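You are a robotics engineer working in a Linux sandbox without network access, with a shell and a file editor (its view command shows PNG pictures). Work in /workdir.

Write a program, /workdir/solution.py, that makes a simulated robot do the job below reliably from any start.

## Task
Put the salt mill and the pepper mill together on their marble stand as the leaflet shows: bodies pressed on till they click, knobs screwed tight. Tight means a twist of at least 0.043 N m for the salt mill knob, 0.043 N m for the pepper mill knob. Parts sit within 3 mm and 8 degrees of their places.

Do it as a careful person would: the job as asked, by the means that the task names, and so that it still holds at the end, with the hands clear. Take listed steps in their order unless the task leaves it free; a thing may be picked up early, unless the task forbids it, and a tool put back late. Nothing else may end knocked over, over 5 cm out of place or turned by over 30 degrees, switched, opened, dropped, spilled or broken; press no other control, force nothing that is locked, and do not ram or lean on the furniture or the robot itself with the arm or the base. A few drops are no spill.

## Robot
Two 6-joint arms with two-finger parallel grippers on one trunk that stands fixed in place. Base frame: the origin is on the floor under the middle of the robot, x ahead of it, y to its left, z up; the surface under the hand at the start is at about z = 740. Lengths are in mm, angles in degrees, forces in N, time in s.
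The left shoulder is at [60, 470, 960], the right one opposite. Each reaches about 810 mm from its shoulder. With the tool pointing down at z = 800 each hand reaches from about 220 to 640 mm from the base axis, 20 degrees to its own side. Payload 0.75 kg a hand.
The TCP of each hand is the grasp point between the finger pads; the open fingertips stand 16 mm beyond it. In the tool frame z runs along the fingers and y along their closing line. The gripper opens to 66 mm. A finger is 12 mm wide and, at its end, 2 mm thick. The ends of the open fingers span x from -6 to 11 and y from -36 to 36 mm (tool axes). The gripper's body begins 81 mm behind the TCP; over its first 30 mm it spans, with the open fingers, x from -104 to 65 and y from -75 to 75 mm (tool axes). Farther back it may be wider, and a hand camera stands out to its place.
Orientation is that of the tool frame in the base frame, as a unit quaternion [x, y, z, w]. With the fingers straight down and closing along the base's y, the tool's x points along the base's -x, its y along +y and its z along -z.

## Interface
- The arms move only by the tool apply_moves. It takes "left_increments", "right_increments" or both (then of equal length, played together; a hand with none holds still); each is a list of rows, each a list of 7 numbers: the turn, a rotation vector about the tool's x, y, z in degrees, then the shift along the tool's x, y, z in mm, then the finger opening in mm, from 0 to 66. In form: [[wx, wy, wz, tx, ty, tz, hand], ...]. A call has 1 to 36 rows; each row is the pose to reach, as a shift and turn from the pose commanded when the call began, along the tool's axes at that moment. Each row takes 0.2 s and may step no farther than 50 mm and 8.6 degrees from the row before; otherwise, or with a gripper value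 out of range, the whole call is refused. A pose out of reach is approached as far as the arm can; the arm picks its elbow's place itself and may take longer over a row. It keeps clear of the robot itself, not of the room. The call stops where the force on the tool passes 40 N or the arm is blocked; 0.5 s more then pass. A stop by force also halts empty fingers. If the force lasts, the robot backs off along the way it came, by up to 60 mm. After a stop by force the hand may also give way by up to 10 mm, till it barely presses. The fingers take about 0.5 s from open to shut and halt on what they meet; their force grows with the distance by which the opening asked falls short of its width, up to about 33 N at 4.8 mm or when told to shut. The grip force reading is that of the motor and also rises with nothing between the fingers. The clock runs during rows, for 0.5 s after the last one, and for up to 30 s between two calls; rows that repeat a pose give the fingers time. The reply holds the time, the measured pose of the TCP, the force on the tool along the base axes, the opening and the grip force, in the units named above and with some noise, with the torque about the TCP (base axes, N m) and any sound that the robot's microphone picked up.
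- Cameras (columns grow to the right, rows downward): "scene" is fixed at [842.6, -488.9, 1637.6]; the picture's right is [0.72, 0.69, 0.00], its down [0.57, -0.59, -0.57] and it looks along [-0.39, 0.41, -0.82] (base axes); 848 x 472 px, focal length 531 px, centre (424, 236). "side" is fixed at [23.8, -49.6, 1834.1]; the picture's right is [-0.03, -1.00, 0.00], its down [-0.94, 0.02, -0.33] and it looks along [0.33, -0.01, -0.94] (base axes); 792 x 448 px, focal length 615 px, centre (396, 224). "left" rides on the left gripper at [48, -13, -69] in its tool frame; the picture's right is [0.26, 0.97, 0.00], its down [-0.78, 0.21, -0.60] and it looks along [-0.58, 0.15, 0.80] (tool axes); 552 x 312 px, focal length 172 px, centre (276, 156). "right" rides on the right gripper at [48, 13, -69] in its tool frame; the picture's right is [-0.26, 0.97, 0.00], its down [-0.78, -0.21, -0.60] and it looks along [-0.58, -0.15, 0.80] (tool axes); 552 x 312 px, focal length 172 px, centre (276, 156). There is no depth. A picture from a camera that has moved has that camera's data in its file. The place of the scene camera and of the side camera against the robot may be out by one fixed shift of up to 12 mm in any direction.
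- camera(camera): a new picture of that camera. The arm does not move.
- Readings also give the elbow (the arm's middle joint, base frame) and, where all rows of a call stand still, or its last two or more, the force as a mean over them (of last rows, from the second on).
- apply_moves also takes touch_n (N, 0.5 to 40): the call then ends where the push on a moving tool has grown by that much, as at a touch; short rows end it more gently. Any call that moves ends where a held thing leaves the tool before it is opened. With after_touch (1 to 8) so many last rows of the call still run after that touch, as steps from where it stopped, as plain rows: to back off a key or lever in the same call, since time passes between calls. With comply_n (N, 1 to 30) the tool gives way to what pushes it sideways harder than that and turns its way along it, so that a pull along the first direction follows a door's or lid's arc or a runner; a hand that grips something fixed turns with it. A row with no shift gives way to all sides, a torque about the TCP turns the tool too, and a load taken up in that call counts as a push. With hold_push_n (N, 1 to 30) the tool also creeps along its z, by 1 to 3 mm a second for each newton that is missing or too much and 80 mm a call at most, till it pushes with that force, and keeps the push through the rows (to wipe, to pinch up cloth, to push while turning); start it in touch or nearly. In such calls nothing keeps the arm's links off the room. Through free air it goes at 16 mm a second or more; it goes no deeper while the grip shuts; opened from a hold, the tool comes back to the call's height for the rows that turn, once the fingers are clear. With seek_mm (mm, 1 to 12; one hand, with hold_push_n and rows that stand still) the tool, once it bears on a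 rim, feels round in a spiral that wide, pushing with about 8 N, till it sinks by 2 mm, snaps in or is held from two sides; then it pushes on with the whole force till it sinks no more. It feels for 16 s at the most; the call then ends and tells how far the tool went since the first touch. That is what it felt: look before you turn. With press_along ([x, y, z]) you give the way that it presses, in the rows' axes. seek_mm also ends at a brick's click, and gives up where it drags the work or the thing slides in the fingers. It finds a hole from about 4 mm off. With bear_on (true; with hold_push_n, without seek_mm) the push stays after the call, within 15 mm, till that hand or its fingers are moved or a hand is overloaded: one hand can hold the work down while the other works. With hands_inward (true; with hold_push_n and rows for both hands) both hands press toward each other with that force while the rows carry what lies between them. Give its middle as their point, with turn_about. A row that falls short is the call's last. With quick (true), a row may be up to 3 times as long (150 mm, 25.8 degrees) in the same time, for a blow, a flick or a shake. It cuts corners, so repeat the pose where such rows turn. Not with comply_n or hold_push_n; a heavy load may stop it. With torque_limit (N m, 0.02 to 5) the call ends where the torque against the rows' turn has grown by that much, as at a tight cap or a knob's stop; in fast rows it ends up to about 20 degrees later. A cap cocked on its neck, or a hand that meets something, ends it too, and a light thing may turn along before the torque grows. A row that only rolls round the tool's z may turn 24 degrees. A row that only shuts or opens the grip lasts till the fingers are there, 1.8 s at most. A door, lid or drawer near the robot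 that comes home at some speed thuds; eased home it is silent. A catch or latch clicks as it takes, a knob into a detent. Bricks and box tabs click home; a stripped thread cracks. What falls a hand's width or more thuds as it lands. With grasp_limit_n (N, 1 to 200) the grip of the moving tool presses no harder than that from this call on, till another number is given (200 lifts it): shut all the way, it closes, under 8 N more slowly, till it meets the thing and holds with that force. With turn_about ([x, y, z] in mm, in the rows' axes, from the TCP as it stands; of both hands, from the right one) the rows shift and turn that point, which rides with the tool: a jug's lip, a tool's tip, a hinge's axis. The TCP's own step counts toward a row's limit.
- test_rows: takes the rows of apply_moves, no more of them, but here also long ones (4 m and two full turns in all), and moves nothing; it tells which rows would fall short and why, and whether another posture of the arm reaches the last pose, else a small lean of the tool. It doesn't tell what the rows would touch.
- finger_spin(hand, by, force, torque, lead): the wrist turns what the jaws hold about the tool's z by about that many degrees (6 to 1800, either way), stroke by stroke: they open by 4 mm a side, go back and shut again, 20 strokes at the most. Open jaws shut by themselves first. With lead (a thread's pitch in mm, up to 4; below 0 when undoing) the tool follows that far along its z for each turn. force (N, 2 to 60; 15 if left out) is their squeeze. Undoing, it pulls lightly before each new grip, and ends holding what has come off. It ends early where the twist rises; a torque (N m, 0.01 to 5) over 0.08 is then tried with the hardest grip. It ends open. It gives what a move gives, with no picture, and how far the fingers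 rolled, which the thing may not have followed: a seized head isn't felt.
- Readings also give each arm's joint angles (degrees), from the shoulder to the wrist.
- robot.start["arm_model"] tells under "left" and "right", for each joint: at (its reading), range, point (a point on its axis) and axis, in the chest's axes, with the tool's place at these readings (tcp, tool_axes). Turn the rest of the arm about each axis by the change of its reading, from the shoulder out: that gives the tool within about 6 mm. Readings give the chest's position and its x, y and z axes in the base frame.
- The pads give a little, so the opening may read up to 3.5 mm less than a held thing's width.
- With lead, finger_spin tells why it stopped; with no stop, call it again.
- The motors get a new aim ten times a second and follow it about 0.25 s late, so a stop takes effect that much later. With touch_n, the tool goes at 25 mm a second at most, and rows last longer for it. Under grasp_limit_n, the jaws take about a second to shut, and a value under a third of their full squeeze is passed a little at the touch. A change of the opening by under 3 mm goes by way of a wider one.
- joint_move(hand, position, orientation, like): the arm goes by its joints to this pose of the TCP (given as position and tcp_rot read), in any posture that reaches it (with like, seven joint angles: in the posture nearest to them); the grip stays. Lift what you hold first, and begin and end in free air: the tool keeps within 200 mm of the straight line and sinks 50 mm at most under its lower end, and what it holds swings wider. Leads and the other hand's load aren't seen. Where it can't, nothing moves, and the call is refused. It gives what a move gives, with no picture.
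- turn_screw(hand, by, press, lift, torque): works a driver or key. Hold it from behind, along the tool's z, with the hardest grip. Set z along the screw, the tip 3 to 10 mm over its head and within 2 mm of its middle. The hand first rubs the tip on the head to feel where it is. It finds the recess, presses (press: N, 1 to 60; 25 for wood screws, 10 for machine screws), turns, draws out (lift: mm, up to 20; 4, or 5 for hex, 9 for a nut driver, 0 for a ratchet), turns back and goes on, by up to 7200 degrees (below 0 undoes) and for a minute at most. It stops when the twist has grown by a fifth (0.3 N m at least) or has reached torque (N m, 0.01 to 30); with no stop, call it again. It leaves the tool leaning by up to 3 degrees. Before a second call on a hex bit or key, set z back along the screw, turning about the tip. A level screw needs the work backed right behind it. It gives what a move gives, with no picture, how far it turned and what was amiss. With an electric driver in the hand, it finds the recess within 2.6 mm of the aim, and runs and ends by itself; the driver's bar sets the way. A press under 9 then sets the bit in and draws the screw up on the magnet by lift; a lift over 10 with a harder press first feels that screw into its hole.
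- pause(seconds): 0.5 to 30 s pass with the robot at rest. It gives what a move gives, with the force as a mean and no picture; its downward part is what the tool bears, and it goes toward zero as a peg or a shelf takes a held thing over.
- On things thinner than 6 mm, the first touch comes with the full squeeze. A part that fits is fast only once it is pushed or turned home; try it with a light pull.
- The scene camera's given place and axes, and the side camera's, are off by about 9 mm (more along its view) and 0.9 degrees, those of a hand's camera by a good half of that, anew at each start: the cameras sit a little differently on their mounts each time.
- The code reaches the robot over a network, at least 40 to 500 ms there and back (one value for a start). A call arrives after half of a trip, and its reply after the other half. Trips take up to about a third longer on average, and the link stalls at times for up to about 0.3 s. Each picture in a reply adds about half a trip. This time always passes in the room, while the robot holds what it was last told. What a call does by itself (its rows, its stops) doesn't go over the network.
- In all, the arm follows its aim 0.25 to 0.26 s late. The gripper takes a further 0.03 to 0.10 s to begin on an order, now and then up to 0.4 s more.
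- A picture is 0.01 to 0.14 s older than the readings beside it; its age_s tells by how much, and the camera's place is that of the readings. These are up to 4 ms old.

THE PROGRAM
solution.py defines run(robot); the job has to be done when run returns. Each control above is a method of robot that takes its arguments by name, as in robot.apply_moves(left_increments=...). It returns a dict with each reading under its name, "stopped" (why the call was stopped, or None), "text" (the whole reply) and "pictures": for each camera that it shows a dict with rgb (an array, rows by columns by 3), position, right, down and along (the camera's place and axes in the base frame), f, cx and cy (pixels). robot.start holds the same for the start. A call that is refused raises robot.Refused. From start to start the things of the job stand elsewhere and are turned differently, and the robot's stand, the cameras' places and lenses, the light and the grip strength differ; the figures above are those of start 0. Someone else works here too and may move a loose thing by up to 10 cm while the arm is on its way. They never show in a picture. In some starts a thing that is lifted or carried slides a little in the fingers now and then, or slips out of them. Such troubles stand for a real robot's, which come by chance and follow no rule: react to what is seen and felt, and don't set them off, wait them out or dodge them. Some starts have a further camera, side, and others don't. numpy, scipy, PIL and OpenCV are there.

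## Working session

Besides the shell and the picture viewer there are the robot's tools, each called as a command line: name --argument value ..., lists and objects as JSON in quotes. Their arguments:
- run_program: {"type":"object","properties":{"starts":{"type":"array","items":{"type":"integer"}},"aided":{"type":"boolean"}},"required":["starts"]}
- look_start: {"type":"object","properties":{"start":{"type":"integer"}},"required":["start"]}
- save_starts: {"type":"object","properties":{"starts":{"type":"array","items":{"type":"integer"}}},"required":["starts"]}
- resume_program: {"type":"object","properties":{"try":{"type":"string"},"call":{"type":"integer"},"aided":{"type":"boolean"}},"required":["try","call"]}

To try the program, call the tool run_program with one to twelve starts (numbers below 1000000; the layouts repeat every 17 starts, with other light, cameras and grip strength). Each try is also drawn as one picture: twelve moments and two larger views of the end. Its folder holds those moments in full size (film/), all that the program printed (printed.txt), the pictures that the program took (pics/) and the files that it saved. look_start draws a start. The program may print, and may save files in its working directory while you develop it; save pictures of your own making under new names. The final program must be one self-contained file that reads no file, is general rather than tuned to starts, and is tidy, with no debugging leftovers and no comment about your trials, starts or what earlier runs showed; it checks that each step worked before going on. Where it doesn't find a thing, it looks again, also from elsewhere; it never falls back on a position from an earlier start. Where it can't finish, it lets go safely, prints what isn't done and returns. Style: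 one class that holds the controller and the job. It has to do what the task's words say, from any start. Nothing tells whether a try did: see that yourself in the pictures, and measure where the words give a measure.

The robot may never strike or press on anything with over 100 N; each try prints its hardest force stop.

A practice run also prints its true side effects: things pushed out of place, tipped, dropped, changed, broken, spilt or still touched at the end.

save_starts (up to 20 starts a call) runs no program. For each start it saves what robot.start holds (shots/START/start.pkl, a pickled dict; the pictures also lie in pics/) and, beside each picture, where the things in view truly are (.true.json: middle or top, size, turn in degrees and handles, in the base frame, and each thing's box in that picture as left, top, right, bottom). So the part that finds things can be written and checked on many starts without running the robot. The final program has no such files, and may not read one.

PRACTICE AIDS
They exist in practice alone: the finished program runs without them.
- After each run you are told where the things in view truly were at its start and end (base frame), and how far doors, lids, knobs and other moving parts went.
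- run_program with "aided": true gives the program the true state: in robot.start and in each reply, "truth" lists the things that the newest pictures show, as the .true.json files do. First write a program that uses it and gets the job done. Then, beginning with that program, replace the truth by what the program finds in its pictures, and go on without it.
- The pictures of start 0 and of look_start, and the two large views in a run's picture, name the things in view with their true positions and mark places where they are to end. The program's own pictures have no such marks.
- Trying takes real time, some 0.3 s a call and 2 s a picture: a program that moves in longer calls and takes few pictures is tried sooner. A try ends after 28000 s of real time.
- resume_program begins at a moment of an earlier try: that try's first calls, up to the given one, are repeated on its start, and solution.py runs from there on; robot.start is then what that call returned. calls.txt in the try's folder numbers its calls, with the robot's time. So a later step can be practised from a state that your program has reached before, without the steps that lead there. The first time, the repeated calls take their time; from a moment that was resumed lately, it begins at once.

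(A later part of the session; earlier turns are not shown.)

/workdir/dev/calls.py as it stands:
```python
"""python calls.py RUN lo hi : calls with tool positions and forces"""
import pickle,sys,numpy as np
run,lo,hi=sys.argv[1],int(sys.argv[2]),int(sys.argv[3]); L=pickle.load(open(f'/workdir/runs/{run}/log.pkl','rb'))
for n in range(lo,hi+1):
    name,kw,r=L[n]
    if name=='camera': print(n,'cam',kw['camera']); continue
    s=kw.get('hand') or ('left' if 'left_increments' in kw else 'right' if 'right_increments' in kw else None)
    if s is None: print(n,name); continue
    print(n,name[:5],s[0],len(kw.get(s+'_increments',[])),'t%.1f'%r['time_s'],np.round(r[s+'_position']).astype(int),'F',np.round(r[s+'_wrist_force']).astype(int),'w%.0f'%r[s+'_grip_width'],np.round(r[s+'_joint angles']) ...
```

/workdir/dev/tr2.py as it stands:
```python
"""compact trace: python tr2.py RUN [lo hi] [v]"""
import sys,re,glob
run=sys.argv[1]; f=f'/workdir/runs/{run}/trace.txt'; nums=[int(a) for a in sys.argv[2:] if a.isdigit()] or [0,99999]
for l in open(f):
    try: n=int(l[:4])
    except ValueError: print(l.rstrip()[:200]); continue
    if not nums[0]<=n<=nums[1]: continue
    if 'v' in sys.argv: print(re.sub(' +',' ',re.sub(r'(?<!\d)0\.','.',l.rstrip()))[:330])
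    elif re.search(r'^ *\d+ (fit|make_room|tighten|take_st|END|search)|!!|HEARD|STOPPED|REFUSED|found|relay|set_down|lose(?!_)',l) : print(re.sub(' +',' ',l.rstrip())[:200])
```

```bash
cd /workdir/dev; sed -n 71,94p src/a_geom.py; sed -n 330,490p src/b_shape.py
```

```text
    return pose(shift) @ frame


def twist(step):
    """The pose of a small step: three shifts and three turns."""
    return pose(step[..., :3], turn(step[..., 3:]))


def twist_of(frame):
    return np.r_[frame[:3, 3], turn_of(frame[:3, :3])]


def carry_over(frame):
    """Matrix that takes a small step of a parent to the step that a frame fixed in it makes."""
    back = frame[:3, :3].T
    out = np.zeros((6, 6))
    out[:3, :3] = out[3:, 3:] = back
    out[:3, 3:] = back @ np.cross(np.eye(3), frame[:3, 3]).T * RAD
    return out


def norm(vectors):
    return np.sqrt((np.asarray(vectors) ** 2).sum(-1))



def pixel_rates(view, points, rates):
    """The same for their pixels (points, 2, 6)."""
    depth = points[:, 2, None, None]
    return (rates[:, :2] - points[:, :2, None] / depth * rates[:, 2:]) * view.focal / depth


def doubled(across):
    """Directions in the form of a view's field, which is the same for opposite ones."""
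    return np.stack([across[..., 0] ** 2 - across[..., 1] ** 2, 2 * across[..., 0] * across[..., 1]], -1)


def agreement(field, pixels, codes):
    """How well a field matches the edges' directions at their pixels."""
    values = lookup(field, pixels)
    return values[..., 0] * codes[..., 0] + values[..., 1] * codes[..., 1]


def best_step(view, field, points, codes, rates, spread, random):
    """Searches the likely steps of a shape for the one at which its edges match a field best."""
    sizes, axes = np.linalg.eigh(spread)
    root = axes * np.sqrt(np.maximum(sizes, 0))
    every = slice(None, None, 1 + len(codes) // 90)
    moves, points, codes = rates[every] @ root, points[every], codes[every]
    shifts = pixel_rates(view, points, moves).reshape(-1, 6)
    effect, ways = np.linalg.eigh(shifts.T @ shifts / len(points))
    effect = np.sqrt(np.maximum(effect, 1e-9))
    tries, blur = np.zeros((1, 6)), max(effect[-1] / 3, 0.7)
    scale, count = 1.3 * (effect > 0.3), 1500 if effect[-1] > 2 else 300
    while True:
        around = random.standard_normal((len(tries), count // len(tries), 6)) * scale @ ways.T
        tries = np.r_[tries, (tries[:, None] + around).reshape(-1, 6)]
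        soft = cv2.GaussianBlur(field, (0, 0), blur) if blur > 0.8 else field
        pixels = project(view, points + (tries @ moves.reshape(-1, 6).T).reshape(len(tries), -1, 3))
        match = agreement(soft, pixels, codes).mean(1)
        score = match / max(match.max(), 0.02) - 0.012 * (tries ** 2).sum(1)
        tries = tries[np.argsort(-score)[:10]]
        if blur < 0.5:
            return root @ tries[0]
        scale, blur, count = np.minimum(1.2 * blur / effect, 0.6) * (effect > 0.3), blur / 1.6, 500


def find_edges(view, edges, window):
    """How far across each expected edge the picture's edge lies, and how clear that is."""
    reach = np.arange(-window - 1, window + 1.01, 0.5)
    along = edges.across[:, ::-1] * [1, -1]
    middles = edges.pixels[:, None] + along[:, None] * np.array([-1.2, 0, 1.2])[:, None]
    strip = lookup(detail(view).image, middles[:, :, None] + edges.across[:, None, None] * reach[:, None])
    change = strip[:, :, 2:] - strip[:, :, :-2]
    slope, reach = norm(change.mean(1)), reach[2:-2]
    peaks = (slope[:, 1:-1] >= slope[:, 2:]) & (slope[:, 1:-1] > slope[:, :-2])
    worth = peaks * slope[:, 1:-1] / (slope[:, 1:-1] + 4 * view.noise) * np.exp(-(reach / window) ** 2)
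    best, each = worth.argmax(1), np.arange(len(worth))
    low, top, high = (slope[each, best + i] for i in range(3))
    offsets = reach[best] + 0.25 * (low - high) / np.minimum(low - 2 * top + high, -1e-9)
    found = edges.pixels + edges.across * reach[best, None]
    turned = agreement(detail(view).field, found[None], doubled(edges.across))[0]
    return np.clip(offsets, -window, window), (worth[each, best] > 0) * np.clip(1.3 * turned, 0, 1)


def weigh_edges(rates, across, offsets, weights, unsure):
    """Information on a shape's step from its edges' offsets, allowing for errors that edges share.

    One of these is a shift that cannot be told from an error in the shape's size.
    """
    rows = np.c_[rates, 0.12 * across, np.full(len(rates), 0.2), rates[:, :3] @ unsure]
    weights = weights / (0.3 ** 2 * max(1, weights.sum() / 30))
    information, pull = rows.T @ (rows * weights[:, None]), rows.T @ (weights * offsets)
    shared = information[:6, 6:] @ np.linalg.inv(information[6:, 6:] + np.eye(4))
    return information[:6, :6] - shared @ information[6:, :6], pull[:6] - shared @ pull[6:]


def headings_at(tilt, count):
    """Tilts of one size about evenly spread level axes."""
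    return tilt * about(2, np.arange(count) * 360 / count)[:, :2, 0]


STANDING = np.r_[np.zeros((1, 2)), headings_at(22, 6)]
REST_TILTS = {"foot": STANDING, "top": STANDING, "bush": STANDING, "shaft": headings_at(90, 36),
              "body": np.r_[STANDING, headings_at(90, 18)], "knob": np.r_[STANDING, headings_at(90, 8)],
              "ring": np.r_[STANDING, headings_at(90, 12)[:6]], "spring": np.r_[STANDING[:1], headings_at(90, 12)[:6]]}
TUMBLED = np.r_[headings_at(180, 1), headings_at(140, 8), headings_at(90, 8)]
# Radius and height of a circle on each part; its brightness and yellowness against the table, for each mill.
TONES = {"foot": ((23, 12), (0.08, -0.02), (-1.03, -0.04)), "shaft": ((7, 15), (-0.1, 0.05), (-0.9, 0.03)),
         "ring": ((15, 18), (0.1, -0.03), (-0.73, -0.02)), "spring": ((3, 11), (-0.47, 0.02), (-0.47, 0.02)),
         "body": ((12, 50), (-0.15, 0.06), (-1.05, 0.07)), "bush": ((12, 16), (-0.32, -0.04), (-0.32, -0.04)),
         "top": ((18, 26), (0.14, -0.01), (-1.03, 0.06)), "knob": ((5, 13), (-0.22, 0.0), (-0.57, 0.35))}
AREA = np.array([[236, 740], [-630, 630]])


# The leaflet's steps. Each part is gripped at "hold" above its bottom, where it is "width" across. The other heights
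# are those of its bottom above the stand: it ends at "rest", give or take "play", the fingers let it go at "release",
# and the free hand looks at "watch". On its way down it passes "gates": a height, what it meets there, and how far off
# it may be.
ROD_TIP = 157
PARTS = {
    "foot": Record(hold=13, width=53.1, rest=0, play=2.5, release=2.8, watch=10, gates=[(5, "stand", 1)]),
    "shaft": Record(hold=80, width=5.0, rest=2, play=4.5, release=2, watch=20, gates=[(9.5, "foot", 0.9)]),
    "ring": Record(hold=11, width=32.9, rest=10, play=4, release=27, watch=30, gates=[(ROD_TIP, "shaft", 4)]),
    "spring": Record(hold=16, width=11.9, rest=23, play=5, release=34, watch=157, gates=[(ROD_TIP, "shaft", 1.6)]),
    "body": Record(hold=88, width=49.0, rest=12, play=4, release=12, watch=30,
                   gates=[(ROD_TIP, "shaft", 5), (21.5, "foot", 1)]),
    "bush": Record(hold=14, width=36.7, rest=105, play=4, release=108.5, watch=140,
                   gates=[(ROD_TIP, "shaft", 1.2), (112, "body", 1.3)]),
    "top": Record(hold=18, width=50.6, rest=113, play=4, release=113, watch=145, gates=[(ROD_TIP, "shaft", 1.1)]),
    "knob": Record(hold=11, width=16.0, rest=152, play=4, release=152, watch=157, gates=[(ROD_TIP, "shaft", 0.9)]),
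}
PINCH = pose([3, 0, 9])
GRASP_TILTS = np.array([-55, -45, -35, -25, -10, 0, 15, 25, 30, 35, 40, 45, 50, 55, 65, 75])
ALL_TILTS = np.array([-150, -135, -120, -105, -90, -60, 60, 90, 105, 120, 135, 150])
# How top and knob are gripped to screw them together; heights are above the top's bottom.
SCREWING = {"top": Record(height=17, tilts=(-90, -80, -70, 60, 70, 80, 90), flat=0.07, sense=1, opening=62, force=20),
            "knob": Record(height=46, tilts=np.arange(-75, 76, 7.5), flat=0, sense=-1, opening=28, force=15)}
STROKE_STEP, THREAD_TURNS, AWKWARD = 7.5, 8, 25
# A thing is taken to be there from one match of its edges on, and to be gone below another.
PRESENT, GONE = 0.17, 0.08
SIZE_SPREAD = 2.0
STANDOFF, HOVER, LINK_RADIUS, ABOVE_ALL = 90, 30, 48, 930
# Places from which the left hand overlooks its side of the table: x, y, heading and tilt.
OUTLOOKS = np.array([(270, 440, 0, -20), (340, 470, 30, -15), (440, 450, -10, -15), (500, 400, -35, -5),
                     (490, 190, -15, 0), (420, 70, -45, 5), (300, 20, -60, -10), (290, 100, -40, -10),
                     (370, 160, 15, -10), (260, 200, -5, -25), (340, 300, -65, -15)])


def opening_for(kind):
    return min(66, max(round(PARTS[kind].width + 15), 32))


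def ways_to_straddle(kind, endwise=False):
    """Openings of the fingers round a part, each with a shift of the tool and the cost from which on it is tried."""
    if endwise:
        return [(opening_for(kind), [aside, 0, 0], 0) for aside in (0, 3, -3)]
    narrow, wide = (min(PARTS[kind].width + room, 66) for room in (7, 13))
    aside = (wide - PARTS[kind].width) / 2 - 0.7
    return [(opening_for(kind), [0, 0, 0], 0), (narrow, [0, 0, 0], 9), (wide, [0, aside, 0], 14), (wide, [0, -aside, 0], 14)]


def viewing_distance(part):
    return 75 if part.form.size < 20 else 110


def grasps(height, heading, tilt, endwise=False):
    """Tool poses, in a round part's axes, that pinch it across at a height, or from end to end."""
    return pose(UP * height, pointing(heading, tilt) @ about(2, 90 * endwise)) @ invert(PINCH)


def backed(tool, distance):
    """A tool pose drawn back along the fingers."""
    return tool @ pose(-UP * distance)


def retreat_from(tool):
    """The poses by which open fingers leave a part that they have put down."""
    return [shifted(backed(tool, way), UP * 4) for way in (30, 70)]


def squared(frame):
    """The pose of a round part, turned about its axis so that its y is level."""
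    return frame @ pose(axes=about(2, np.arctan2(frame[2, 1], frame[2, 0]) / RAD * (lean(frame) > 4)))
```

```bash
cd /workdir/dev; python tr2.py 039_start110 600 900 | head -60; python calls.py 039_start110 715 745 | cut -c1-260
```

```text
 608 fit spring pepper [t760 r1543 c129]
 665 fit body salt [t816 r1626 c134]
 868 STOPPED stopped in row 1 (left hand): the force on the tool passed its limit at 40 N (the readings are from after the stop) (hand on the other arm); the commanded pose is now the measured one
 868 !! stopped in row 1 (left hand): the force on the tool passed its limit at 40 N (the readings are from after the stop) (hand on the other arm); the commanded pose is now the measured one
 870 REFUSED joint_move it found no way there; nothing moved
 870 REFUSED joint_move it found no way there; nothing moved
 871 REFUSED joint_move it found no way there; nothing moved
 871 REFUSED joint_move it found no way there; nothing moved
 871 REFUSED joint_move it found no way there; nothing moved
 871 REFUSED joint_move it found no way there; nothing moved
 871 REFUSED joint_move it found no way there; nothing moved
 871 REFUSED joint_move it found no way there; nothing moved
 871 REFUSED joint_move it found no way there; nothing moved
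 871 REFUSED joint_move it found no way there; nothing moved
 871 REFUSED joint_move it found no way there; nothing moved
 871 REFUSED joint_move it found no way there; nothing moved
 871 REFUSED joint_move it found no way there; nothing moved
 871 REFUSED joint_move it found no way there; nothing moved
 871 REFUSED joint_move it found no way there; nothing moved
 871 REFUSED joint_move it found no way there; nothing moved
 871 REFUSED joint_move it found no way there; nothing moved
 871 REFUSED joint_move it found no way there; nothing moved
 871 REFUSED joint_move it found no way there; nothing moved
 871 REFUSED joint_move it found no way there; nothing moved
 871 REFUSED joint_move it found no way there; nothing moved
 871 REFUSED joint_move it found no way there; nothing moved
 871 REFUSED joint_move it found no way there; nothing moved
 871 REFUSED joint_move it found no way there; nothing moved
 871 REFUSED joint_move it found no way there; nothing moved
 871 REFUSED joint_move it found no way there; nothing moved
 871 REFUSED joint_move it found no way there; nothing moved
 871 REFUSED joint_move it found no way there; nothing moved
 871 REFUSED joint_move it found no way there; nothing moved
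 871 REFUSED joint_move it found no way there; nothing moved
 871 REFUSED joint_move it found no way there; nothing moved
 871 REFUSED joint_move it found no way there; nothing moved
 871 REFUSED joint_move it found no way there; nothing moved
 871 REFUSED joint_move it found no way there; nothing moved
 871 REFUSED joint_move it found no way there; nothing moved
 871 REFUSED joint_move it found no way there; nothing moved
 871 REFUSED joint_move it found no way there; nothing moved
 871 REFUSED joint_move it found no way there; nothing moved
 871 REFUSED joint_move it found no way there; nothing moved
 871 REFUSED joint_move it found no way there; nothing moved
 871 REFUSED joint_move it found no way there; nothing moved
 871 REFUSED joint_move it found no way there; nothing moved
 871 REFUSED joint_move it found no way there; nothing moved
 871 REFUSED joint_move it found no way there; nothing moved
 871 REFUSED joint_move it found no way there; nothing moved
 871 REFUSED joint_move it found no way there; nothing moved
 871 REFUSED joint_move it found no way there; nothing moved
 871 REFUSED joint_move it found no way there; nothing moved
 871 REFUSED joint_move it found no way there; nothing moved
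 871 REFUSED joint_move it found no way there; nothing moved
 871 REFUSED joint_move it found no way there; nothing moved
 871 REFUSED joint_move it found no way there; nothing moved
 871 REFUSED joint_move it found no way there; nothing moved
 871 REFUSED joint_move it found no way there; nothing moved
 871 END t950 r2045 c162 m312
715 apply l 2 t866.3 [514 169 880] F [10 -7  1] w50 [34 27  0 92  0 34  5] []  
716 cam left
717 cam right
718 apply l 1 t867.7 [516 172 879] F [ 9 -4  3] w50 [33 26  0 95  2 28  5] []  
719 cam left
720 cam right
721 apply l 1 t869.2 [516 174 877] F [11 -4  3] w50 [33 25  0 99  1 22  6] []  
722 apply l 2 t870.2 [517 173 876] F [ 2  1 12] w50 [33 25  0 99  0 20  7] []  
723 cam left
724 cam right
725 apply l 2 t871.8 [515 176 874] F [ 9 -4  0] w50 [ 33  24   0 105  -2  11  10] []  
726 apply l 1 t872.5 [514 176 874] F [ 9 -4  1] w50 [ 33  24   0 106  -2   9   9] []  
727 cam left
728 cam right
729 apply l 2 t874.2 [516 175 874] F [2 0 8] w50 [ 33  24   0 107  -6   5  12] []  
730 cam left
731 cam right
732 apply l 1 t875.6 [517 173 873] F [ 0 -1  9] w50 [ 33  24   0 108  -6   1  12] []  
733 cam left
734 cam right
735 apply l 1 t877.1 [522 179 874] F [ 1  0 10] w50 [ 32  24   0 110  -6  -5  11] []  
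736 cam left
737 cam right
738 apply l 1 t878.4 [520 177 873] F [ 3 -1 10] w50 [ 32  24   0 112  -6  -9  12] []  
739 apply l 1 t879.2 [522 176 873] F [ 1  1 12] w50 [ 32  25   0 112  -7 -10  12] []  
740 cam left
741 cam right
742 apply l 1 t880.6 [521 180 872] F [ 2 -1  8] w50 [ 32  25   0 114  -5 -16  11] []  
743 apply l 1 t881.6 [522 180 872] F [-4  6 10] w50 [ 32  25   0 114  -4 -17  10] []  
744 cam left
745 cam right
```

```bash
cd /workdir/dev; python calls.py 039_start110 690 714 | grep -v cam | cut -c1-200; python calls.py 039_start110 746 871 | grep -v cam | awk 'NR%3==0' | cut -c1-200;  python calls.py 039_start110 862 871 | cut -c1-200; python tr2.py 039_start110 690 730 v | cut -c1-220 | head -40
```

```text
691 apply l 2 t847.7 [ 508  160 1020] F [ 2 -2  3] w50 [34 21  0 72  0 64  7] []  
692 apply l 1 t848.5 [ 507  161 1014] F [ 2 -2  3] w50 [34 21  0 73  0 62  7] []  
695 apply l 1 t850.0 [ 508  161 1010] F [ 3 -2  4] w50 [34 21  0 73  0 62  7] []  
696 apply l 1 t850.7 [ 508  162 1005] F [ 3 -2  3] w50 [34 21  0 74  0 61  7] []  
697 apply l 1 t851.5 [ 507  162 1002] F [ 2 -1  5] w50 [34 21  0 75  0 60  7] []  
698 apply l 2 t852.4 [507 162 991] F [ 1 -2  5] w50 [34 22  0 77  0 58  7] []  
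699 apply l 2 t853.4 [507 162 980] F [ 1 -1  5] w50 [34 22  0 78  0 56  7] []  
700 apply l 2 t854.3 [507 162 969] F [ 1 -1  4] w50 [34 22  0 80  0 54  7] []  
701 apply l 2 t855.4 [507 162 958] F [0 0 4] w50 [34 23  0 82  0 52  7] []  
702 apply l 2 t856.4 [508 162 948] F [ 1 -1  3] w50 [34 23  0 83  0 50  7] []  
703 apply l 2 t857.3 [508 162 936] F [ 1 -2  5] w50 [34 24  0 84  0 48  7] []  
704 apply l 2 t858.2 [508 163 925] F [ 2 -1  4] w50 [34 25  0 85  0 46  7] []  
705 apply l 2 t859.2 [509 163 914] F [ 1 -2  4] w50 [34 26  0 86  0 45  7] []  
706 apply l 2 t860.2 [510 164 904] F [ 1 -1  4] w50 [34 26  0 87  0 43  7] []  
707 apply l 2 t861.1 [509 164 891] F [ 2 -1  4] w50 [34 27  0 88  0 41  7] []  
708 apply l 2 t862.2 [511 165 882] F [ 1 -1  4] w50 [34 28  0 88  0 40  6] []  
709 apply l 1 t862.9 [511 164 882] F [0 2 8] w50 [34 28  0 88  0 39  7] []  
712 apply l 1 t864.5 [515 162 881] F [ 6 -6  8] w50 [34 28  0 89  0 36  6] []  
752 apply l 1 t885.7 [527 181 870] F [ 3  1 14] w50 [ 31  28   0 116  -2 -28   9] []  
759 apply l 1 t889.1 [528 184 869] F [ 4  0 12] w50 [ 31  31   0 118  -2 -42   8] []  
766 apply l 1 t892.9 [527 185 867] F [ 5  1 13] w50 [ 31  33   0 119   0 -48   7] []  
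773 apply l 1 t896.1 [528 186 866] F [ 1  4 19] w50 [ 32  35   0 119   2 -54   7] []  
780 apply l 1 t899.3 [526 188 861] F [ 0  5 15] w49 [ 32  38   0 120   4 -60   6] []  
789 apply l 1 t903.7 [527 189 851] F [ 0  5 14] w46 [ 33  40   0 119   7 -63   5] []  
792 apply l 1 t906.2 [530 190 845] F [ 0  5 13] w44 [ 34  42   0 118   9 -65   4] []  
799 apply l 1 t909.3 [531 189 845] F [-2  6 14] w44 [ 35  44   0 117  11 -68   3] []  
808 apply l 1 t913.1 [532 190 843] F [ 1  6 18] w43 [ 36  46   0 115  14 -73   2] []  
813 apply l 1 t915.8 [532 192 841] F [ 0  7 17] w43 [ 37  49   0 114  18 -77   0] []  
820 apply l 1 t918.8 [532 191 840] F [-2  8 20] w43 [ 38  52   0 111  22 -83  -1] []  
827 apply l 1 t922.0 [533 192 840] F [-2  8 23] w43 [ 40  54   0 109  26 -86  -2] []  
834 apply l 1 t925.3 [532 193 840] F [ 2  5 19] w43 [ 41  55   0 108  30 -87  -3] []  
843 apply l 1 t929.1 [532 194 839] F [-1  9 18] w43 [ 42  56   0 106  34 -87  -4] []  
848 apply l 1 t931.9 [533 196 838] F [-1  9 20] w42 [ 43  56   0 105  38 -87  -5] []  
857 apply l 1 t936.3 [534 196 838] F [-4 11 23] w42 [ 44  58   0 101  41 -90  -6] []  
864 apply l 1 t939.9 [532 197 838] F [-14  18  31] w43 [ 45  61   0  98  44 -94  -7] []  
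869 apply l 1 t943.1 [532 197 839] F [-3  3  1] w42 [ 45  61   0  98  45 -94  -8] []  
862 cam left
863 cam right
864 apply l 1 t939.9 [532 197 838] F [-14  18  31] w43 [ 45  61   0  98  44 -94  -7] []  
865 apply l 1 t940.6 [532 197 838] F [-14  19  32] w42 [ 45  61   0  98  44 -94  -7] []  
866 cam left
867 cam right
868 apply l 1 t942.3 [532 197 839] F [ 1 -3 -2] w42 [ 45  61   0  97  45 -94  -8] []  stopped in row 1 (left hand): the force 
869 apply l 1 t943.1 [532 197 839] F [-3  3  1] w42 [ 45  61   0  98  45 -94  -8] []  
870 apply l 27 t948.9 [ 513  159 1010] F [-10   7  -4] w42 [  36   16    0   84  175  -45 -168] []  
871 joint l 0 t950.4 [ 582  224 1102] F [13 -6  1] w42 [  29   10    0   90  146  -22 -140] [ 579  226 1123]  
 690 . r:stan.30 r:Sfoo.39 r:Ssha.65 r:Srin.31 r:Sspr.12 r:Sbod.41 => [.15 1.08] h175.2 l.5
 691 . >166.0:167.8(.7,F3)
 691 thread Sbody 157 shaft 5
 693 . >161.0:162.1(1.2,F3) l:stan.70 l:Sbod.19 l:Sbod.16 RECAP.00
 694 . r:stan.28 r:Sfoo.38 r:Ssha.70 r:Srin.35 r:Sspr.14 r:Sbod.45 => [-1.3 -.61] h161.8 l.5
 697 . >157.5:158.4(.9,F4) >153.3:153.0(1.2,F3) >149.0:150.6(1.2,F5)
 697 lower Sbody shaft 29.50
 708 . >139.5:139.3(1.3,F5) >128.4:127.8(2.3,F5) >117.3:117.1(2.3,F4) >106.2:106.0(2.6,F4) >95.1:95.7(2.3,F3) >84.0:83.7(2.3,F5) >72.9:72.8(2.3,F4) >61.8:62.3(1.5,F4) >50.7:51.5(1.2,F4) >39.6:39.2(1.5,F4) >28.5:30.3(1.1,
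 708 thread Sbody 21.50 foot 1
 710 . >25.5:30.1(2.6,F8) l:stan.56 l:Ssha.53 l:Sbod.12 l:Sbod.10 RECAP.00
 711 . r:stan.32 r:Sfoo.27 r:Srin.46 r:Sbod.31 => [-.65 -.67] h31.4 l1.0
 713 . >25.5:30.0(6.1,F8) l:stan.52 l:Ssha.43 l:Sbod.16 l:Sbod.18 RECAP.00
 714 . r:stan.30 r:Sfoo.29 r:Srin.50 r:Sbod.22 r:Sbod.30 RECAP.00
 714 . => [ 2.56 -3.37] h30.8 l.8
 716 . >25.5:30.3(3.2,F1) l:stan.56 l:Ssha.50 l:Sbod.16 l:Sbod.21 RECAP.00
 717 . r:stan.30 r:Sfoo.36 r:Srin.36 r:Sbod.22 r:Sbod.41 RECAP.41
 717 . => [-1.16 7.48] h30.5 l3.9
 719 . >25.5:29.5(6.4,F3) l:stan.54 l:Ssha.44 l:Sbod.11 l:Sbod.04 RECAP.00
 720 . r:stan.30 r:Sfoo.37 r:Srin.23 r:Sbod.22 r:Sbod.43 RECAP.43
 720 . => [-1.49 7.63] h30.8 l4.0
 723 . >26.5:28.1(5.0,F3) >22.2:28.1(5.0,F12) l:stan.66 l:Ssha.18 l:Sbod.10 l:Sbod.10 RECAP.00
 724 . r:stan.30 r:Sfoo.40 r:Srin.45 r:Sbod.42 => [-3.51 8.05] h28.2 l5.9
 727 . >26.5:26.0(3.8,F0) >25.5:25.9(2.6,F1) l:stan.51 l:Ssha.08 l:Sbod.14 l:Sbod.04 RECAP.00
 728 . r:stan.29 r:Sfoo.37 r:Sbod.38 => [-4.89 4.9 ] h27.1 l2.4
 730 . >25.5:26.9(.9,F8) l:Ssha.11 l:stan.49 l:Sbod.17 l:Sbod.10 RECAP.00
```

```bash
cd /workdir/dev; cat trace.py; python tr2.py 039_start110 555 607 v | cut -c1-250
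```

```text
# ======== development hooks ========
import pickle, time, traceback, os, sys
cv2.setNumThreads(1)
np.set_printoptions(precision=2, suppress=True, linewidth=200)
class Tap:
    def __init__(s, robot):
        s.r=robot; s.start=robot.start; s.Refused=robot.Refused; s.truth=robot.start.get('truth'); s.n=0; s.t=0; s.pics=0
        s.log=[('start',{},s.strip(robot.start))]
    def strip(s,r):
        d={k:v for k,v in r.items() if k not in('pictures','text')}
        d['pictures']={c:{k:v for k,v in p.items() if k!='rgb'} for c,p in r['pictures'].items()}
        return d
    def __getattr__(s,name):
        def f(**kw):
            if time.time()-T0>CAP: raise TimeoutError('real time cap')
            try: r=getattr(s.r,name)(**kw)
            except s.Refused as e: say('REFUSED',name,str(e)[:150]); raise
            s.n+=1; s.t=r.get('time_s',s.t); s.log.append((name,kw,s.strip(r)))
            if 'truth' in r: s.truth=r['truth']
            if s.n%400==0: pickle.dump(s.log,open('log.pkl','wb'))
            if r.get('heard'): say('HEARD',r['heard'])
            if r.get('stopped'): say('STOPPED',r['stopped'])
            return r
        return f
LOG=open('trace.txt','w',buffering=1); DEPTH=[0]; TAP=[None]; TRACKS=[]; PEND=[]; T0=time.time()
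def flush():
    if PEND: LOG.write('%4d %s. %s\n'%(TAP[0].n,' '*DEPTH[0],' '.join(PEND))); PEND.clear()
def say(*a):
    flush(); LOG.write('%4d %s%s\n'%(TAP[0].n,' '*DEPTH[0],' '.join(('%.2f'%x if isinstance(x,float) else str(x)) for x in a)))
def nm(x):
    if isinstance(x,Record): return getattr(x,'side',None) or ((getattr(x,'mill',None) or '')[:1].upper()+x.kind if hasattr(x,'kind') else '')
    if isinstance(x,(str,int,float)): return x if not isinstance(x,float) else round(x,1)
    return ''
def hook(name,after=None,quiet=False):
    f=getattr(MillJob,name)
    def g(s,*a,**k):
        if not quiet: say(name,*[nm(x) for x in a if nm(x)!=''],'[t%.0f r%.0f c%.0f]'%(TAP[0].t,time.time()-T0,time.process_time()) if DEPTH[0]<2 else '')
        DEPTH[0]+=1
        try:
            r=f(s,*a,**k)
            if after: after(s,r,*a)
            return r
        except RuntimeError as e:
            if not getattr(e,'said',0): say('!!',str(e)); e.said=1
            raise
        finally: flush(); DEPTH[0]-=1
    setattr(MillJob,name,g)
def true_of(s,t):
    m=apply(s.frame(t),t.form.middle); c=[x for x in TAP[0].truth or [] if t.kind in x['name']]
    if not c: return ''
    n=min(c,key=lambda x:norm(np.array(x['centre'])-m))
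    return 'T%s/%d'%(str(np.array(n['centre']).astype(int)).replace('  ',' '),n['tilt']) if norm(np.array(n['centre'])-m)<60 else ''
def a_track(s,r,view,node,*a):
    if r is not None and node.kind not in('board','tool') and DEPTH[0]<9 and not getattr(s,'hush',0): PEND.append('%s%s%.2f'%(view.arm.side[0]+':',nm(node)[:4],r))
    if hasattr(node,'form'): TRACKS.append((getattr(view,'n',-1),view.arm.side,node.kind,s.relation(node,view.arm.camera)[0],r))
def _track(f):
    def g(s,view,node,*a,**k):
        r=f(s,view,node,*a,**k); a_track(s,r,view,node); return r
    return g
MillJob.track=_track(MillJob.track)
def _pic(f):
    def g(s,arm):
        v=f(s,arm); v.n=TAP[0].n; return v
    return g
MillJob.picture=_pic(MillJob.picture)
def _hush(f):
    def g(s,*a):
        s.hush=1
        try: r=f(s,*a)
        finally: s.hush=0
        if r: say('found',*['%s%.2f%s'%(nm(t)[:4],t.merit,'/%.0f'%lean(s.frame(t)) if lean(s.frame(t))>3 else '') for t in r],'missing',s.missing())
        return r
    return g
MillJob.find_things=_hush(MillJob.find_things); MillJob.calibrate=_hush(MillJob.calibrate)
def a_watch(s,r,arms,part,*a):
    g=getattr(s,'guide','stand')
    try: b,h=s.offset(part,g)
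    except RuntimeError: return
    PEND.append('=> %s h%.1f l%.1f %s %s'%(b,h,lean(s.frame(part)),true_of(s,part),true_of(s,s.thing(g,part.mill)) if g!='stand' else ''))
def _steer(f):
    def g(s,arm,part,guide,height,*a,**k):
        s.guide=guide; r=f(s,arm,part,guide,height,*a,**k); b,h=s.offset(part,guide)
        PEND.append('>%.1f:%.1f(%.1f,F%.0f)'%(height,h,norm(b),arm.force[2])); return r
    return g
MillJob.steer=_steer(MillJob.steer)
def a_plan(s,r,*a):
    if np.isfinite(r.cost): PEND.append('plan %s t%.0f o%.0f c%.1f'%(r.arm.side[0],np.degrees(np.arccos(-r.hold[2,2]))*(1 if r.hold[2,0]<=0 else -1),r.opening,r.cost))
    else: PEND.append('noplan')
for n in 'fell_into_place lower take_stock search identify close_looks fit make_room relay pick set_down insert thread twist_home press inspect tighten lose'.split(): hook(n)
hook('watch',a_watch,True); hook('plan_transfer',a_plan,True)
hook('pinch',lambda s,r,arm,*a:PEND.append('w%.1f'%arm.width),True)
hook('plan_view',lambda s,r,*a:PEND.append('view' if r is not None else 'NOVIEW'),True)
hook('plan_screwing',lambda s,r,*a:PEND.append('hold %s %s stroke %d c%.0f'%(r.still.kind,r.still.arm.side,7.5*(len(r.stroke)-1),r.cost)),True)
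hook('stroke',lambda s,r,plan,top,knob,g:PEND.append('TW %.2f turns %.1f gap %.1f'%(r,knob.turns,apply(invert(s.frame(top)),s.frame(knob)[:3,3])[2]-top.form.height)),True)
hook('get_bearings',lambda s,r,view,part:PEND.append('=> %s %s l%.0f %s'%(nm(part),apply(s.frame(part),part.form.middle).round(1),lean(s.frame(part)),true_of(s,part))),True)
import fcntl,random
def gate(name):
    f=getattr(MillJob,name)
    def g(s,*a):
        h=None
        while h is None and TAP[0] is not None:
            for i in range(GATES):
                c=open('/tmp/gate%d'%i,'w')
                try: fcntl.flock(c,fcntl.LOCK_EX|fcntl.LOCK_NB); h=c; break
                except OSError: c.close()
            else: time.sleep(3)
        try: return f(s,*a)
        finally:
            import gc,ctypes; gc.collect(); ctypes.CDLL('libc.so.6').malloc_trim(0)
            if h: h.close()
    setattr(MillJob,name,g)
CAP=8400; GATES=5; gate('take_stock'); gate('search')
hook('recapture',lambda s,r,*a:PEND.append('RECAP%.2f'%r),True)
def run(robot):
    TAP[0]=robot=Tap(robot); job=MillJob(robot)
    try: job.run()
    except Exception: say(traceback.format_exc()); print(traceback.format_exc()[-600:])
    finally:
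        import resource; say('END t%.0f r%.0f c%.0f m%d'%(robot.t,time.time()-T0,time.process_time(),resource.getrusage(0).ru_maxrss//1024))
        pickle.dump(robot.log,open('log.pkl','wb')); pickle.dump(TRACKS,open('tracks.pkl','wb'))
 560 . l:Sspr.40 l:Sbod.28 l:Sspr.45 l:Sspr.45 w11.9
 563 . l:Sspr.55
 563 insert left Sspring [t717 r1473 c125]
 564 REFUSED joint_move it found no way there; nothing moved
 568 . view
 573 . l:stan.57 l:Ssha.50 l:Sspr.52 r:Ssha.54 r:Sspr.27 r:Sspr.34 RECAP.00
 573 . => [ 1.16 -2.16] h182.7 l.5
 576 . >175.0:175.2(.8,F4) l:stan.54 l:Ssha.52 l:Sspr.44 r:Ssha.57 r:Sspr.16 r:Sspr.40 RECAP.40
 576 . => [ 2.75 -4.54] h175.6 l.3
 577 . >166.0:166.5(1.3,F3)
 577 thread Sspring 157 shaft 1.60
 580 . >161.0:159.3(.9,F4) l:stan.49 l:Ssha.49 l:Sspr.37 r:Ssha.58 r:Sspr.23 r:Sspr.35 RECAP.00
 580 . => [-2.23 .82] h158.4 l.8
 583 . >161.0:158.5(1.4,F-1) l:stan.51 l:Ssha.49 l:Sspr.38 r:Ssha.58 r:Sspr.18 r:Sspr.33 RECAP.00
 583 . => [-1.24 .82] h158.2 l.4
 586 . >155.1:154.2(.4,F2) >152.1:152.1(.8,F2) >149.0:148.0(.5,F5)
 586 lower Sspring shaft 34
 596 . >136.5:136.0(.8,F4) >125.0:124.0(.3,F4) >113.5:113.4(1.8,F5) >102.0:101.1(1.6,F4) >90.5:89.5(1.0,F5) >79.0:78.2(1.5,F4) >67.5:65.4(1.8,F2) >56.0:54.4(2.3,F4) >44.5:43.5(2.3,F4) >33.0:32.1(1.0,F4)
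 599 inspect Sspring
 601 . l:stan.37 l:Sfoo.56 l:Ssha.47 l:Srin.55 l:Sspr.31 r:Ssha.58 => [-1.89 .94] h22.8 l2.7
 603 . l:stan.37 l:Sfoo.55 l:Ssha.50 l:Srin.61 l:Sspr.33 r:Ssha.58 => [-1.85 .89] h22.8 l2.4
```

```bash
cd /workdir/dev; cat t44.py t54.py; ls /workdir/shots | head -30
```

```text
"""summary of first finds: python t44.py RUN..."""
from replay import *
import resource
for run in sys.argv[1:]:
    j,V=load_views(run,94); j.calibrate(V); t=time.process_time(); j.find_things(V); TT=truths(run); bad=[]; low=[]
    for p in j.things:
        if p.kind in PARTS:
            m=apply(j.frame(p),p.form.middle); c=[x for x in TT if p.kind in x['name'] and (p.kind!='ring' or 'burr' in x['name']) and (p.kind in('spring','bush') or p.mill in x['name'])]
            d=min([norm(m-x['centre']) for x in c],default=-1)
            if d>13: bad.append('%s%s d%.0f m%.2f %s l%.0f'%(p.mill[0],p.kind,d,p.merit,m.round(),lean(j.frame(p))))
            elif p.merit<0.15: low.append('%s%s %.2f'%(p.mill[0],p.kind,p.merit))
    print(run,'%.0fs'%(time.process_time()-t),j.missing(),'BAD',bad,'low',low,resource.getrusage(0).ru_maxrss//1024,flush=True)
import glob,re,sys,collections
kind=sys.argv[1]; rows=[]
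for f in sorted(glob.glob('/workdir/runs/03[6-9]*/trace.txt')+glob.glob('/workdir/runs/04*/trace.txt')):
    run=f.split('/')[-2]; run=run[2]+':'+run[9:]; cur=None; tilt=None
    L=open(f).read().splitlines()
    for i,l in enumerate(L):
        m=re.search(r'plan (\w) t(-?\d+)',l)
        if m: tilt=int(m[2])
        m=re.match(r' *\d+ +insert \w+ ([SP])'+kind,l)
        if m: cur=dict(run=run,mill=m[1],tilt=tilt,n=0,h=None,bad='',c0=int(l[:4]))
        elif cur:
            cur['n']+=len(re.findall(r'>149\.0:|>15[23]\.\d:1(?:5[7-9]|6)\S* [lr]',l)[:1])
            hs=re.findall(r'>[\d.]+:([\d.]+)|\] h([\d.]+)',l)
            if hs: cur['h']=float(hs[-1][0] or hs[-1][1])
            if 'thud' in l: cur['bad']+='T'
            if '!!' in l: cur['bad']+='!'
            if re.match(r' *\d+ +(inspect|!!)',l): cur['calls']=int(l[:4])-cur['c0']; rows.append(cur); cur=None
for mill in 'SP':
    for lo,hi in((-99,-1),(0,99)):
        print(mill,lo,' '.join('%s/t%d/n%d/h%s%s'%(r['run'],r['tilt'],r['n'],r['h'],r['bad']) for r in rows if r['mill']==mill and lo<=r['tilt']<=hi))
0
1
10
11
12
13
14
15
16
2
3
4
5
6
7
8
9
```

```bash
cd /workdir/dev; grep -l "true.json\|truths(" *.py | head -20; cat replay.py; ls *.py | tr '\n' ' '; for m in S P; do :; done; python t54.py knob | cut -c1-1500; python t54.py spring | cut -c1-1200
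```

```text
lay.py
replay.py
t32.py
t43.py
t44.py
"""replays a logged run with the present sources: j=replay(run, upto)"""
from crop import *
class Halt(BaseException): pass
class Replay:
    class Refused(Exception): pass
    def __init__(s,run,upto):
        s.run=run; s.L=pickle.load(open(f'/workdir/runs/{run}/log.pkl','rb')); s.n=0; s.upto=upto
        s.start=dict(s.L[0][2]); s.start['pictures']={c:dict(p,rgb=None) for c,p in s.start['pictures'].items()}
    def __getattr__(s,name):
        def f(**kw):
            if s.n>=s.upto: raise Halt()
            nm,kw0,r=s.L[s.n+1]
            if name=='joint_move' and (nm!=name or norm(np.array(kw['position'])-kw0['position'])>25): raise s.Refused('no way')
            if nm!=name: print('DIVERGED',s.n+1,name,nm); raise Halt()
            s.n+=1; r=dict(r)
            if name=='camera': c=kw['camera']; r['pictures']={c:dict(r['pictures'][c],rgb=picture_of(s.run,s.n,c))}
            return r
        return f
def replay(run,upto,cls=None):
    r=Replay(run,upto); j=(cls or MillJob)(r)
    try: j.run()
    except Halt: pass
    return j
def truths(run,upto=0):
    """first true place of every thing"""
    L=pickle.load(open(f'/workdir/runs/{run}/log.pkl','rb')); out=[]
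    for l in L[:max(upto,170)]:
        for t in l[2].get('truth') or []:
            if not any(t['name']==u['name'] and (t['name'] not in('mill spring','mill bush') or norm(np.array(t['centre'])-u['centre'])<9) for u in out): out.append(t)
    return out
def compare(j,TT):
    for t in j.things:
        if t.kind in PARTS:
            m=apply(j.frame(t),t.form.middle); c=[x for x in TT if t.kind in x['name'].replace('spring','sp ring' if t.kind=='x' else 'spring') and (t.kind!='ring' or 'burr' in x['name']) and (t.kind in('spring','bush') or t.mill in x['name'])]
            if not c: print(t.mill[0],t.kind,m.round(),'?','m%.2f'%t.merit); continue
            x=min(c,key=lambda x:norm(m-x['centre'])); print(t.mill[0],t.kind,m.round(),(m-x['centre']).round(1),'lean %.0f/%d'%(lean(j.frame(t)),x['tilt']),'m%.2f'%t.merit)
def load_views(run,upto,cls=None):
    """job with all pictures up to a call, without running the job"""
    r=Replay(run,upto); j=(cls or MillJob)(r); V=[]
    for n,(name,kw,rep) in enumerate(r.L[:upto+1]):
        if name!='camera': j.read(rep)
        else:
            r.n=n-1; V.append(j.picture(j.arms[kw['camera']=='right'])); V[-1].n=n
    return j,V
def own_code(run):
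    """namespace of the code that made a run"""
    s=open(f'/workdir/runs/{run}/solution.py').read().split('# ======== development hooks')[0]; G={}; exec(compile(s,'old','exec'),G); return G
ba.py base.py build.py calls.py crop.py crops.py crops2.py data.py e1.py e60.py ed.py em.py ev.py exp.py fing.py fitlag.py flip.py insp.py jl.py kid.py kin.py lay.py lint.py mem.py mem2.py mem3.py moved.py multi.py mz.py notight.py off.py ov.py pnp.py prep.py replay.py s1.py shfit.py sid.py snap.py snapall.py state.py stop2.py t10.py t11.py t12.py t13.py t14.py t15.py t16.py t17.py t18.py t19.py t20.py t21.py t22.py t23.py t24.py t25.py t26.py t27.py t28.py t29.py t3.py t30.py t31.py t32.py t33.py t34.py t35.py t36.py t37.py t38.py t39.py t4.py t40.py t41.py t42.py t43.py t44.py t5.py t50.py t51.py t52.py t53.py t54.py t6.py t7.py t8.py t9.py t_fing.py t_fing2.py t_kin.py tr.py tr2.py trace.py view.py vis0.py where.py whole.py wrap.py x1.py x2.py x3.py x4.py x5.py x6.py x7.py S -99 6:2/t-25/n15/h158.0! 6:8/t-25/n15/h154.1 7:2/t-25/n1/h151.8 7:4/t-25/n1/h151.9 7:8/t-35/n1/h152.4 8:39/t-35/n1/h151.9 8:40/t-25/n2/h153.3 8:41/t-25/n1/h153.0 8:42/t-25/n1/h154.3 8:43/t-25/n1/h151.4 8:48/t-25/n3/h154.7T 9:103/t-35/n1/h153.8 9:105/t-35/n1/h152.0 9:109/t-25/n1/h152.4 9:111/t-25/n2/h154.5 9:113/t-25/n1/h153.0 9:114/t-25/n2/h152.7 9:115/t-35/n1/h152.7
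S 0 6:10/t30/n1/h151.9 6:13/t30/n1/h152.7 7:10/t30/n1/h151.0 8:34/t40/n1/h152.9 8:37/t50/n1/h151.5 8:39/t40/n1/h149.5 8:47/t30/n1/h153.0 8:49/t15/n1/h153.0 9:107/t40/n1/h151.5 9:108/t30/n1/h153.9
P -99 6:13/t-25/n5/h153.3 6:8/t-35/n2/h152.7 7:4/t-35/n1/h154.2 8:34/t-25/n1/h151.4 8:40/t-25/n1/h153.2T 8:42/t-35/n1/h154.0 8:47/t-25/n1/h153.8 8:49/t-35/n1/h151.2 9:108/t-25/n9/h149.5T 9:108/t-25/n1/h154.7T 9:113/t-25/n1/h150.1 9:115/t-25/n1/h152.7 9:116/t-25/n1/h154.5T
P 0 7:10/t15/n1/h151.9 7:2/t15/n1/h153.1 8:35/t40/n3/h152.1 8:37/t15/n1/h153.3 8:39/t50/n1/h152.3 8:41/t45/n1/h152.0 8:43/t35/n1/h153.4 9:103/t40/n1/h153.2 9:105/t15/n1/h153.2 9:107/t50/n6/h153.7 9:109/t45/n1/h152.8 9:111/t35/n1/h152.9 9:114/t15/n1/h153.7 9:116/t40/n1/h148.7TT
S -99 
S 0 6:10/t40/n1/h31.3 6:13/t40/n1/h32.7 6:2/t40/n1/h33.1 6:8/t40/n1/h32.6 7:10/t40/n1/h32.7 7:11/t40/n1/h32.5 7:2/t40/n1/h33.3 7:4/t40/n1/h31.7 7:8/t40/n1/h33.1 8:34/t40/n1/h32.3 8:37/t40/n1/h32.4 8:39/t40/n1/h32.2 8:40/t40/n1/h37.4 8:40/t40/n1/h34.4 8:41/t40/n1/h33.8 8:42/t40/n1/h32.7 8:43/t40/n1/h32.6 8:47/t40/n1/h33.8 8:48/t40/n3/h33.7 8:49/t40/n1/h33.5 9:103/t40/n1/h34.1 9:105/t35/n1/h32.2 9:107/t40/n1/h33.4 9:108/t35/n1/h31.0 9:109/t40/n1/h34.1 9:110/t40/n1/h32.1 9:111/t40/n1/h37.5 9:113/t40/n1/h33.1 9:114/t40/n1/h34.4 9:115/t40/n1/h32.5 9:116/t40/n1/h32.9 9:117/t40/n1/h32.6
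P -99 
P 0 6:13/t35/n1/h34.4 6:8/t40/n1/h31.3 7:10/t40/n1/h31.6 7:11/t65/n1/h34.6 7:2/t75/n1/h34.3 7:4/t40/n1/h32.7 8:34/t40/n1/h34.6 8:35/t40/n1/h34.5 8:37/t40/n1/h33.4 8:39/t50/n1/h34.1 8:40/t40/n2/h31.4 8:41/t40/n1/h35.0 8:42/t40/n1/h34.6 8:43/t40/n1/h34.0 8:47/t40/n1/h33.3 8:48/t40/n1/h32.7 8:49/t30/n1/h34.2 9:103/t50/n1/h36.7 9:105/t35/n1/h55.9! 9:105/t65/n1/h32.6 9:107/t50/n1/h33.0 9:108/t40/n1/h36.3 9:109/t40/n1/h34.9 9:110/t40/n1/h32.2 9:111/t40/n1/h33.8 9:113/t50/n1/h33.1 9:114/t40/n1/h33.6 9:115/t40/n1/h33.5 9:116/t40/n1/h34.3 9:117/t30/n0/hNone! 9:117/t40/n1/h33.6
```

```bash
cd /workdir/dev; cat t32.py | head -40; cat lay.py | head -30; ls /workdir/shots/3 /workdir/shots/3/pics; cat crop.py | head -20
```

```text
from replay import *
run='035_start1'; j,V=load_views(run,170); TT=truths(run)
S=[v for v in V if v.n<=94]; C=[v for v in V if v.n>94]
j.calibrate(S); D=[p for p in j.find_things(S) if p.merit<0.33 or lean(j.frame(p))>5]
for v in j.revisit(C):
    j.cover(v,[v.arm]); c0=j.frame(v.arm.camera)
    ms=[(t,j.track(v,t)) for t in sorted(j.things,key=lambda t:-t.form.size) if t.kind!='socket']
    print(v.n,v.arm.side,' '.join('%s%s%.2f'%((t.mill or ' ')[0],t.kind[:4],m) for t,m in ms if m is not None), twist_of(invert(c0)@j.frame(v.arm.camera)))
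compare(j,TT)
for p in D: j.lose(p)
j.find_things(V); print(); compare(j,TT)
for v in C:
    if v.n in (124,127,132,135,148,165): print(v.n,v.joints.round())
sheet([draw(j,v,scale=1.4) for v in C if v.n in (127,132,135,148)],'/workdir/v/a.png',2)
print(j.arms[1].offsets, j.arms[0].offsets)
from base import *
import json,glob
def truth(s):
    out={}
    for f in sorted(glob.glob(f'/workdir/shots/{s}/**/*.true.json',recursive=True)):
        T=json.load(open(f)); T=T if isinstance(T,list) else T['things']
        for t in T: out[t['name'],tuple(t['centre'])]=t
    return list(out.values())
if __name__=='__main__':
  for s in range(17):
    T=truth(s); st=[t for t in T if 'stand' in t['name']][0]; txt=f"{s:2d} stand {st['centre'][0]:.0f},{st['centre'][1]:.0f} yaw {st['yaw']:.0f} "
    for sg,n in((-1,'S'),(1,'P')):
        p=np.array(st['centre'])+rot([0,0,st['yaw']])@[sg*52,7,0]
        txt+=f" {n}: L{np.linalg.norm((p-SH['left'])[:2]):.0f} R{np.linalg.norm((p-SH['right'])[:2]):.0f}"
    print(txt)
    print('     ',' '.join((t['name'][0].upper() if t['name'][0]!='m' else '')+t['name'].split()[-1][:3]+':%.0f/%.0f'%(np.linalg.norm((t['centre']-SH['left'])[:2])/10,np.linalg.norm((t['centre']-SH['right'])[:2])/10)+('t%d'%t['tilt'] if t['tilt'] else '') for t in sorted(T,key=lambda t:t['name']) if t is not st))
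/workdir/shots/3:
pics
start.pkl

/workdir/shots/3/pics:
000_left.json
000_left.png
000_left.true.json
000_right.json
000_right.png
000_right.true.json
000_scene.json
000_scene.png
000_scene.true.json
000_side.json
000_side.png
000_side.true.json
"""python crop.py RUN KIND out n1 n2 ... : zoomed crops, plain and with model overlay"""
from off import *
import os
@functools.cache
def files_of(run):
    L=pickle.load(open(f'/workdir/runs/{run}/log.pkl','rb')); ns=[n for n,l in enumerate(L) if l[0]=='camera']
    fs=sorted(glob.glob(f'/workdir/runs/{run}/pics/*.png'),key=lambda f:int(os.path.basename(f).split('_')[0]))
    fs=[f for f in fs if not os.path.basename(f).startswith('000_')]
    if len(fs)!=len(ns): print('pics',len(fs),'calls',len(ns))
    return dict(zip(ns[::-1],fs[::-1]))
def picture_of(run,n,side):
    f=files_of(run)[n]; assert side in f; return cv2.imread(f)[:,:,::-1].copy()
def tracks(run):
    L=pickle.load(open(f'/workdir/runs/{run}/log.pkl','rb')); P=L[0][2]['pictures']
    return pickle.load(open(f'/workdir/runs/{run}/tracks.pkl','rb')),P
def view_of(run,n,side,P):
    p=P[side]; return new_view(picture_of(run,n,side),float(p['f']),np.float32([p['cx'],p['cy']])-.5)
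def crop(v,items,size=330,pad=10,over=True,gamma=.7):
    px=np.concatenate([edges_of(v,SHAPES[k],loc).pixels for k,loc in items[:1]]); px=np.clip(px,0,[551,311]); c=(px.min(0)+px.max(0))/2; h=np.ptp(px,axis=0).max()/2+pad; s=size/(2*h)
    M=np.array([[s,0,size/2-s*c[0]],[0,s,size/2-s*c[1]]]); im=cv2.warpAffine((255*(v.rgb[:,:,::-1]/255.)**gamma).astype(np.uint8),M,(size,size),flags=cv2.INTER_CUBIC)
```

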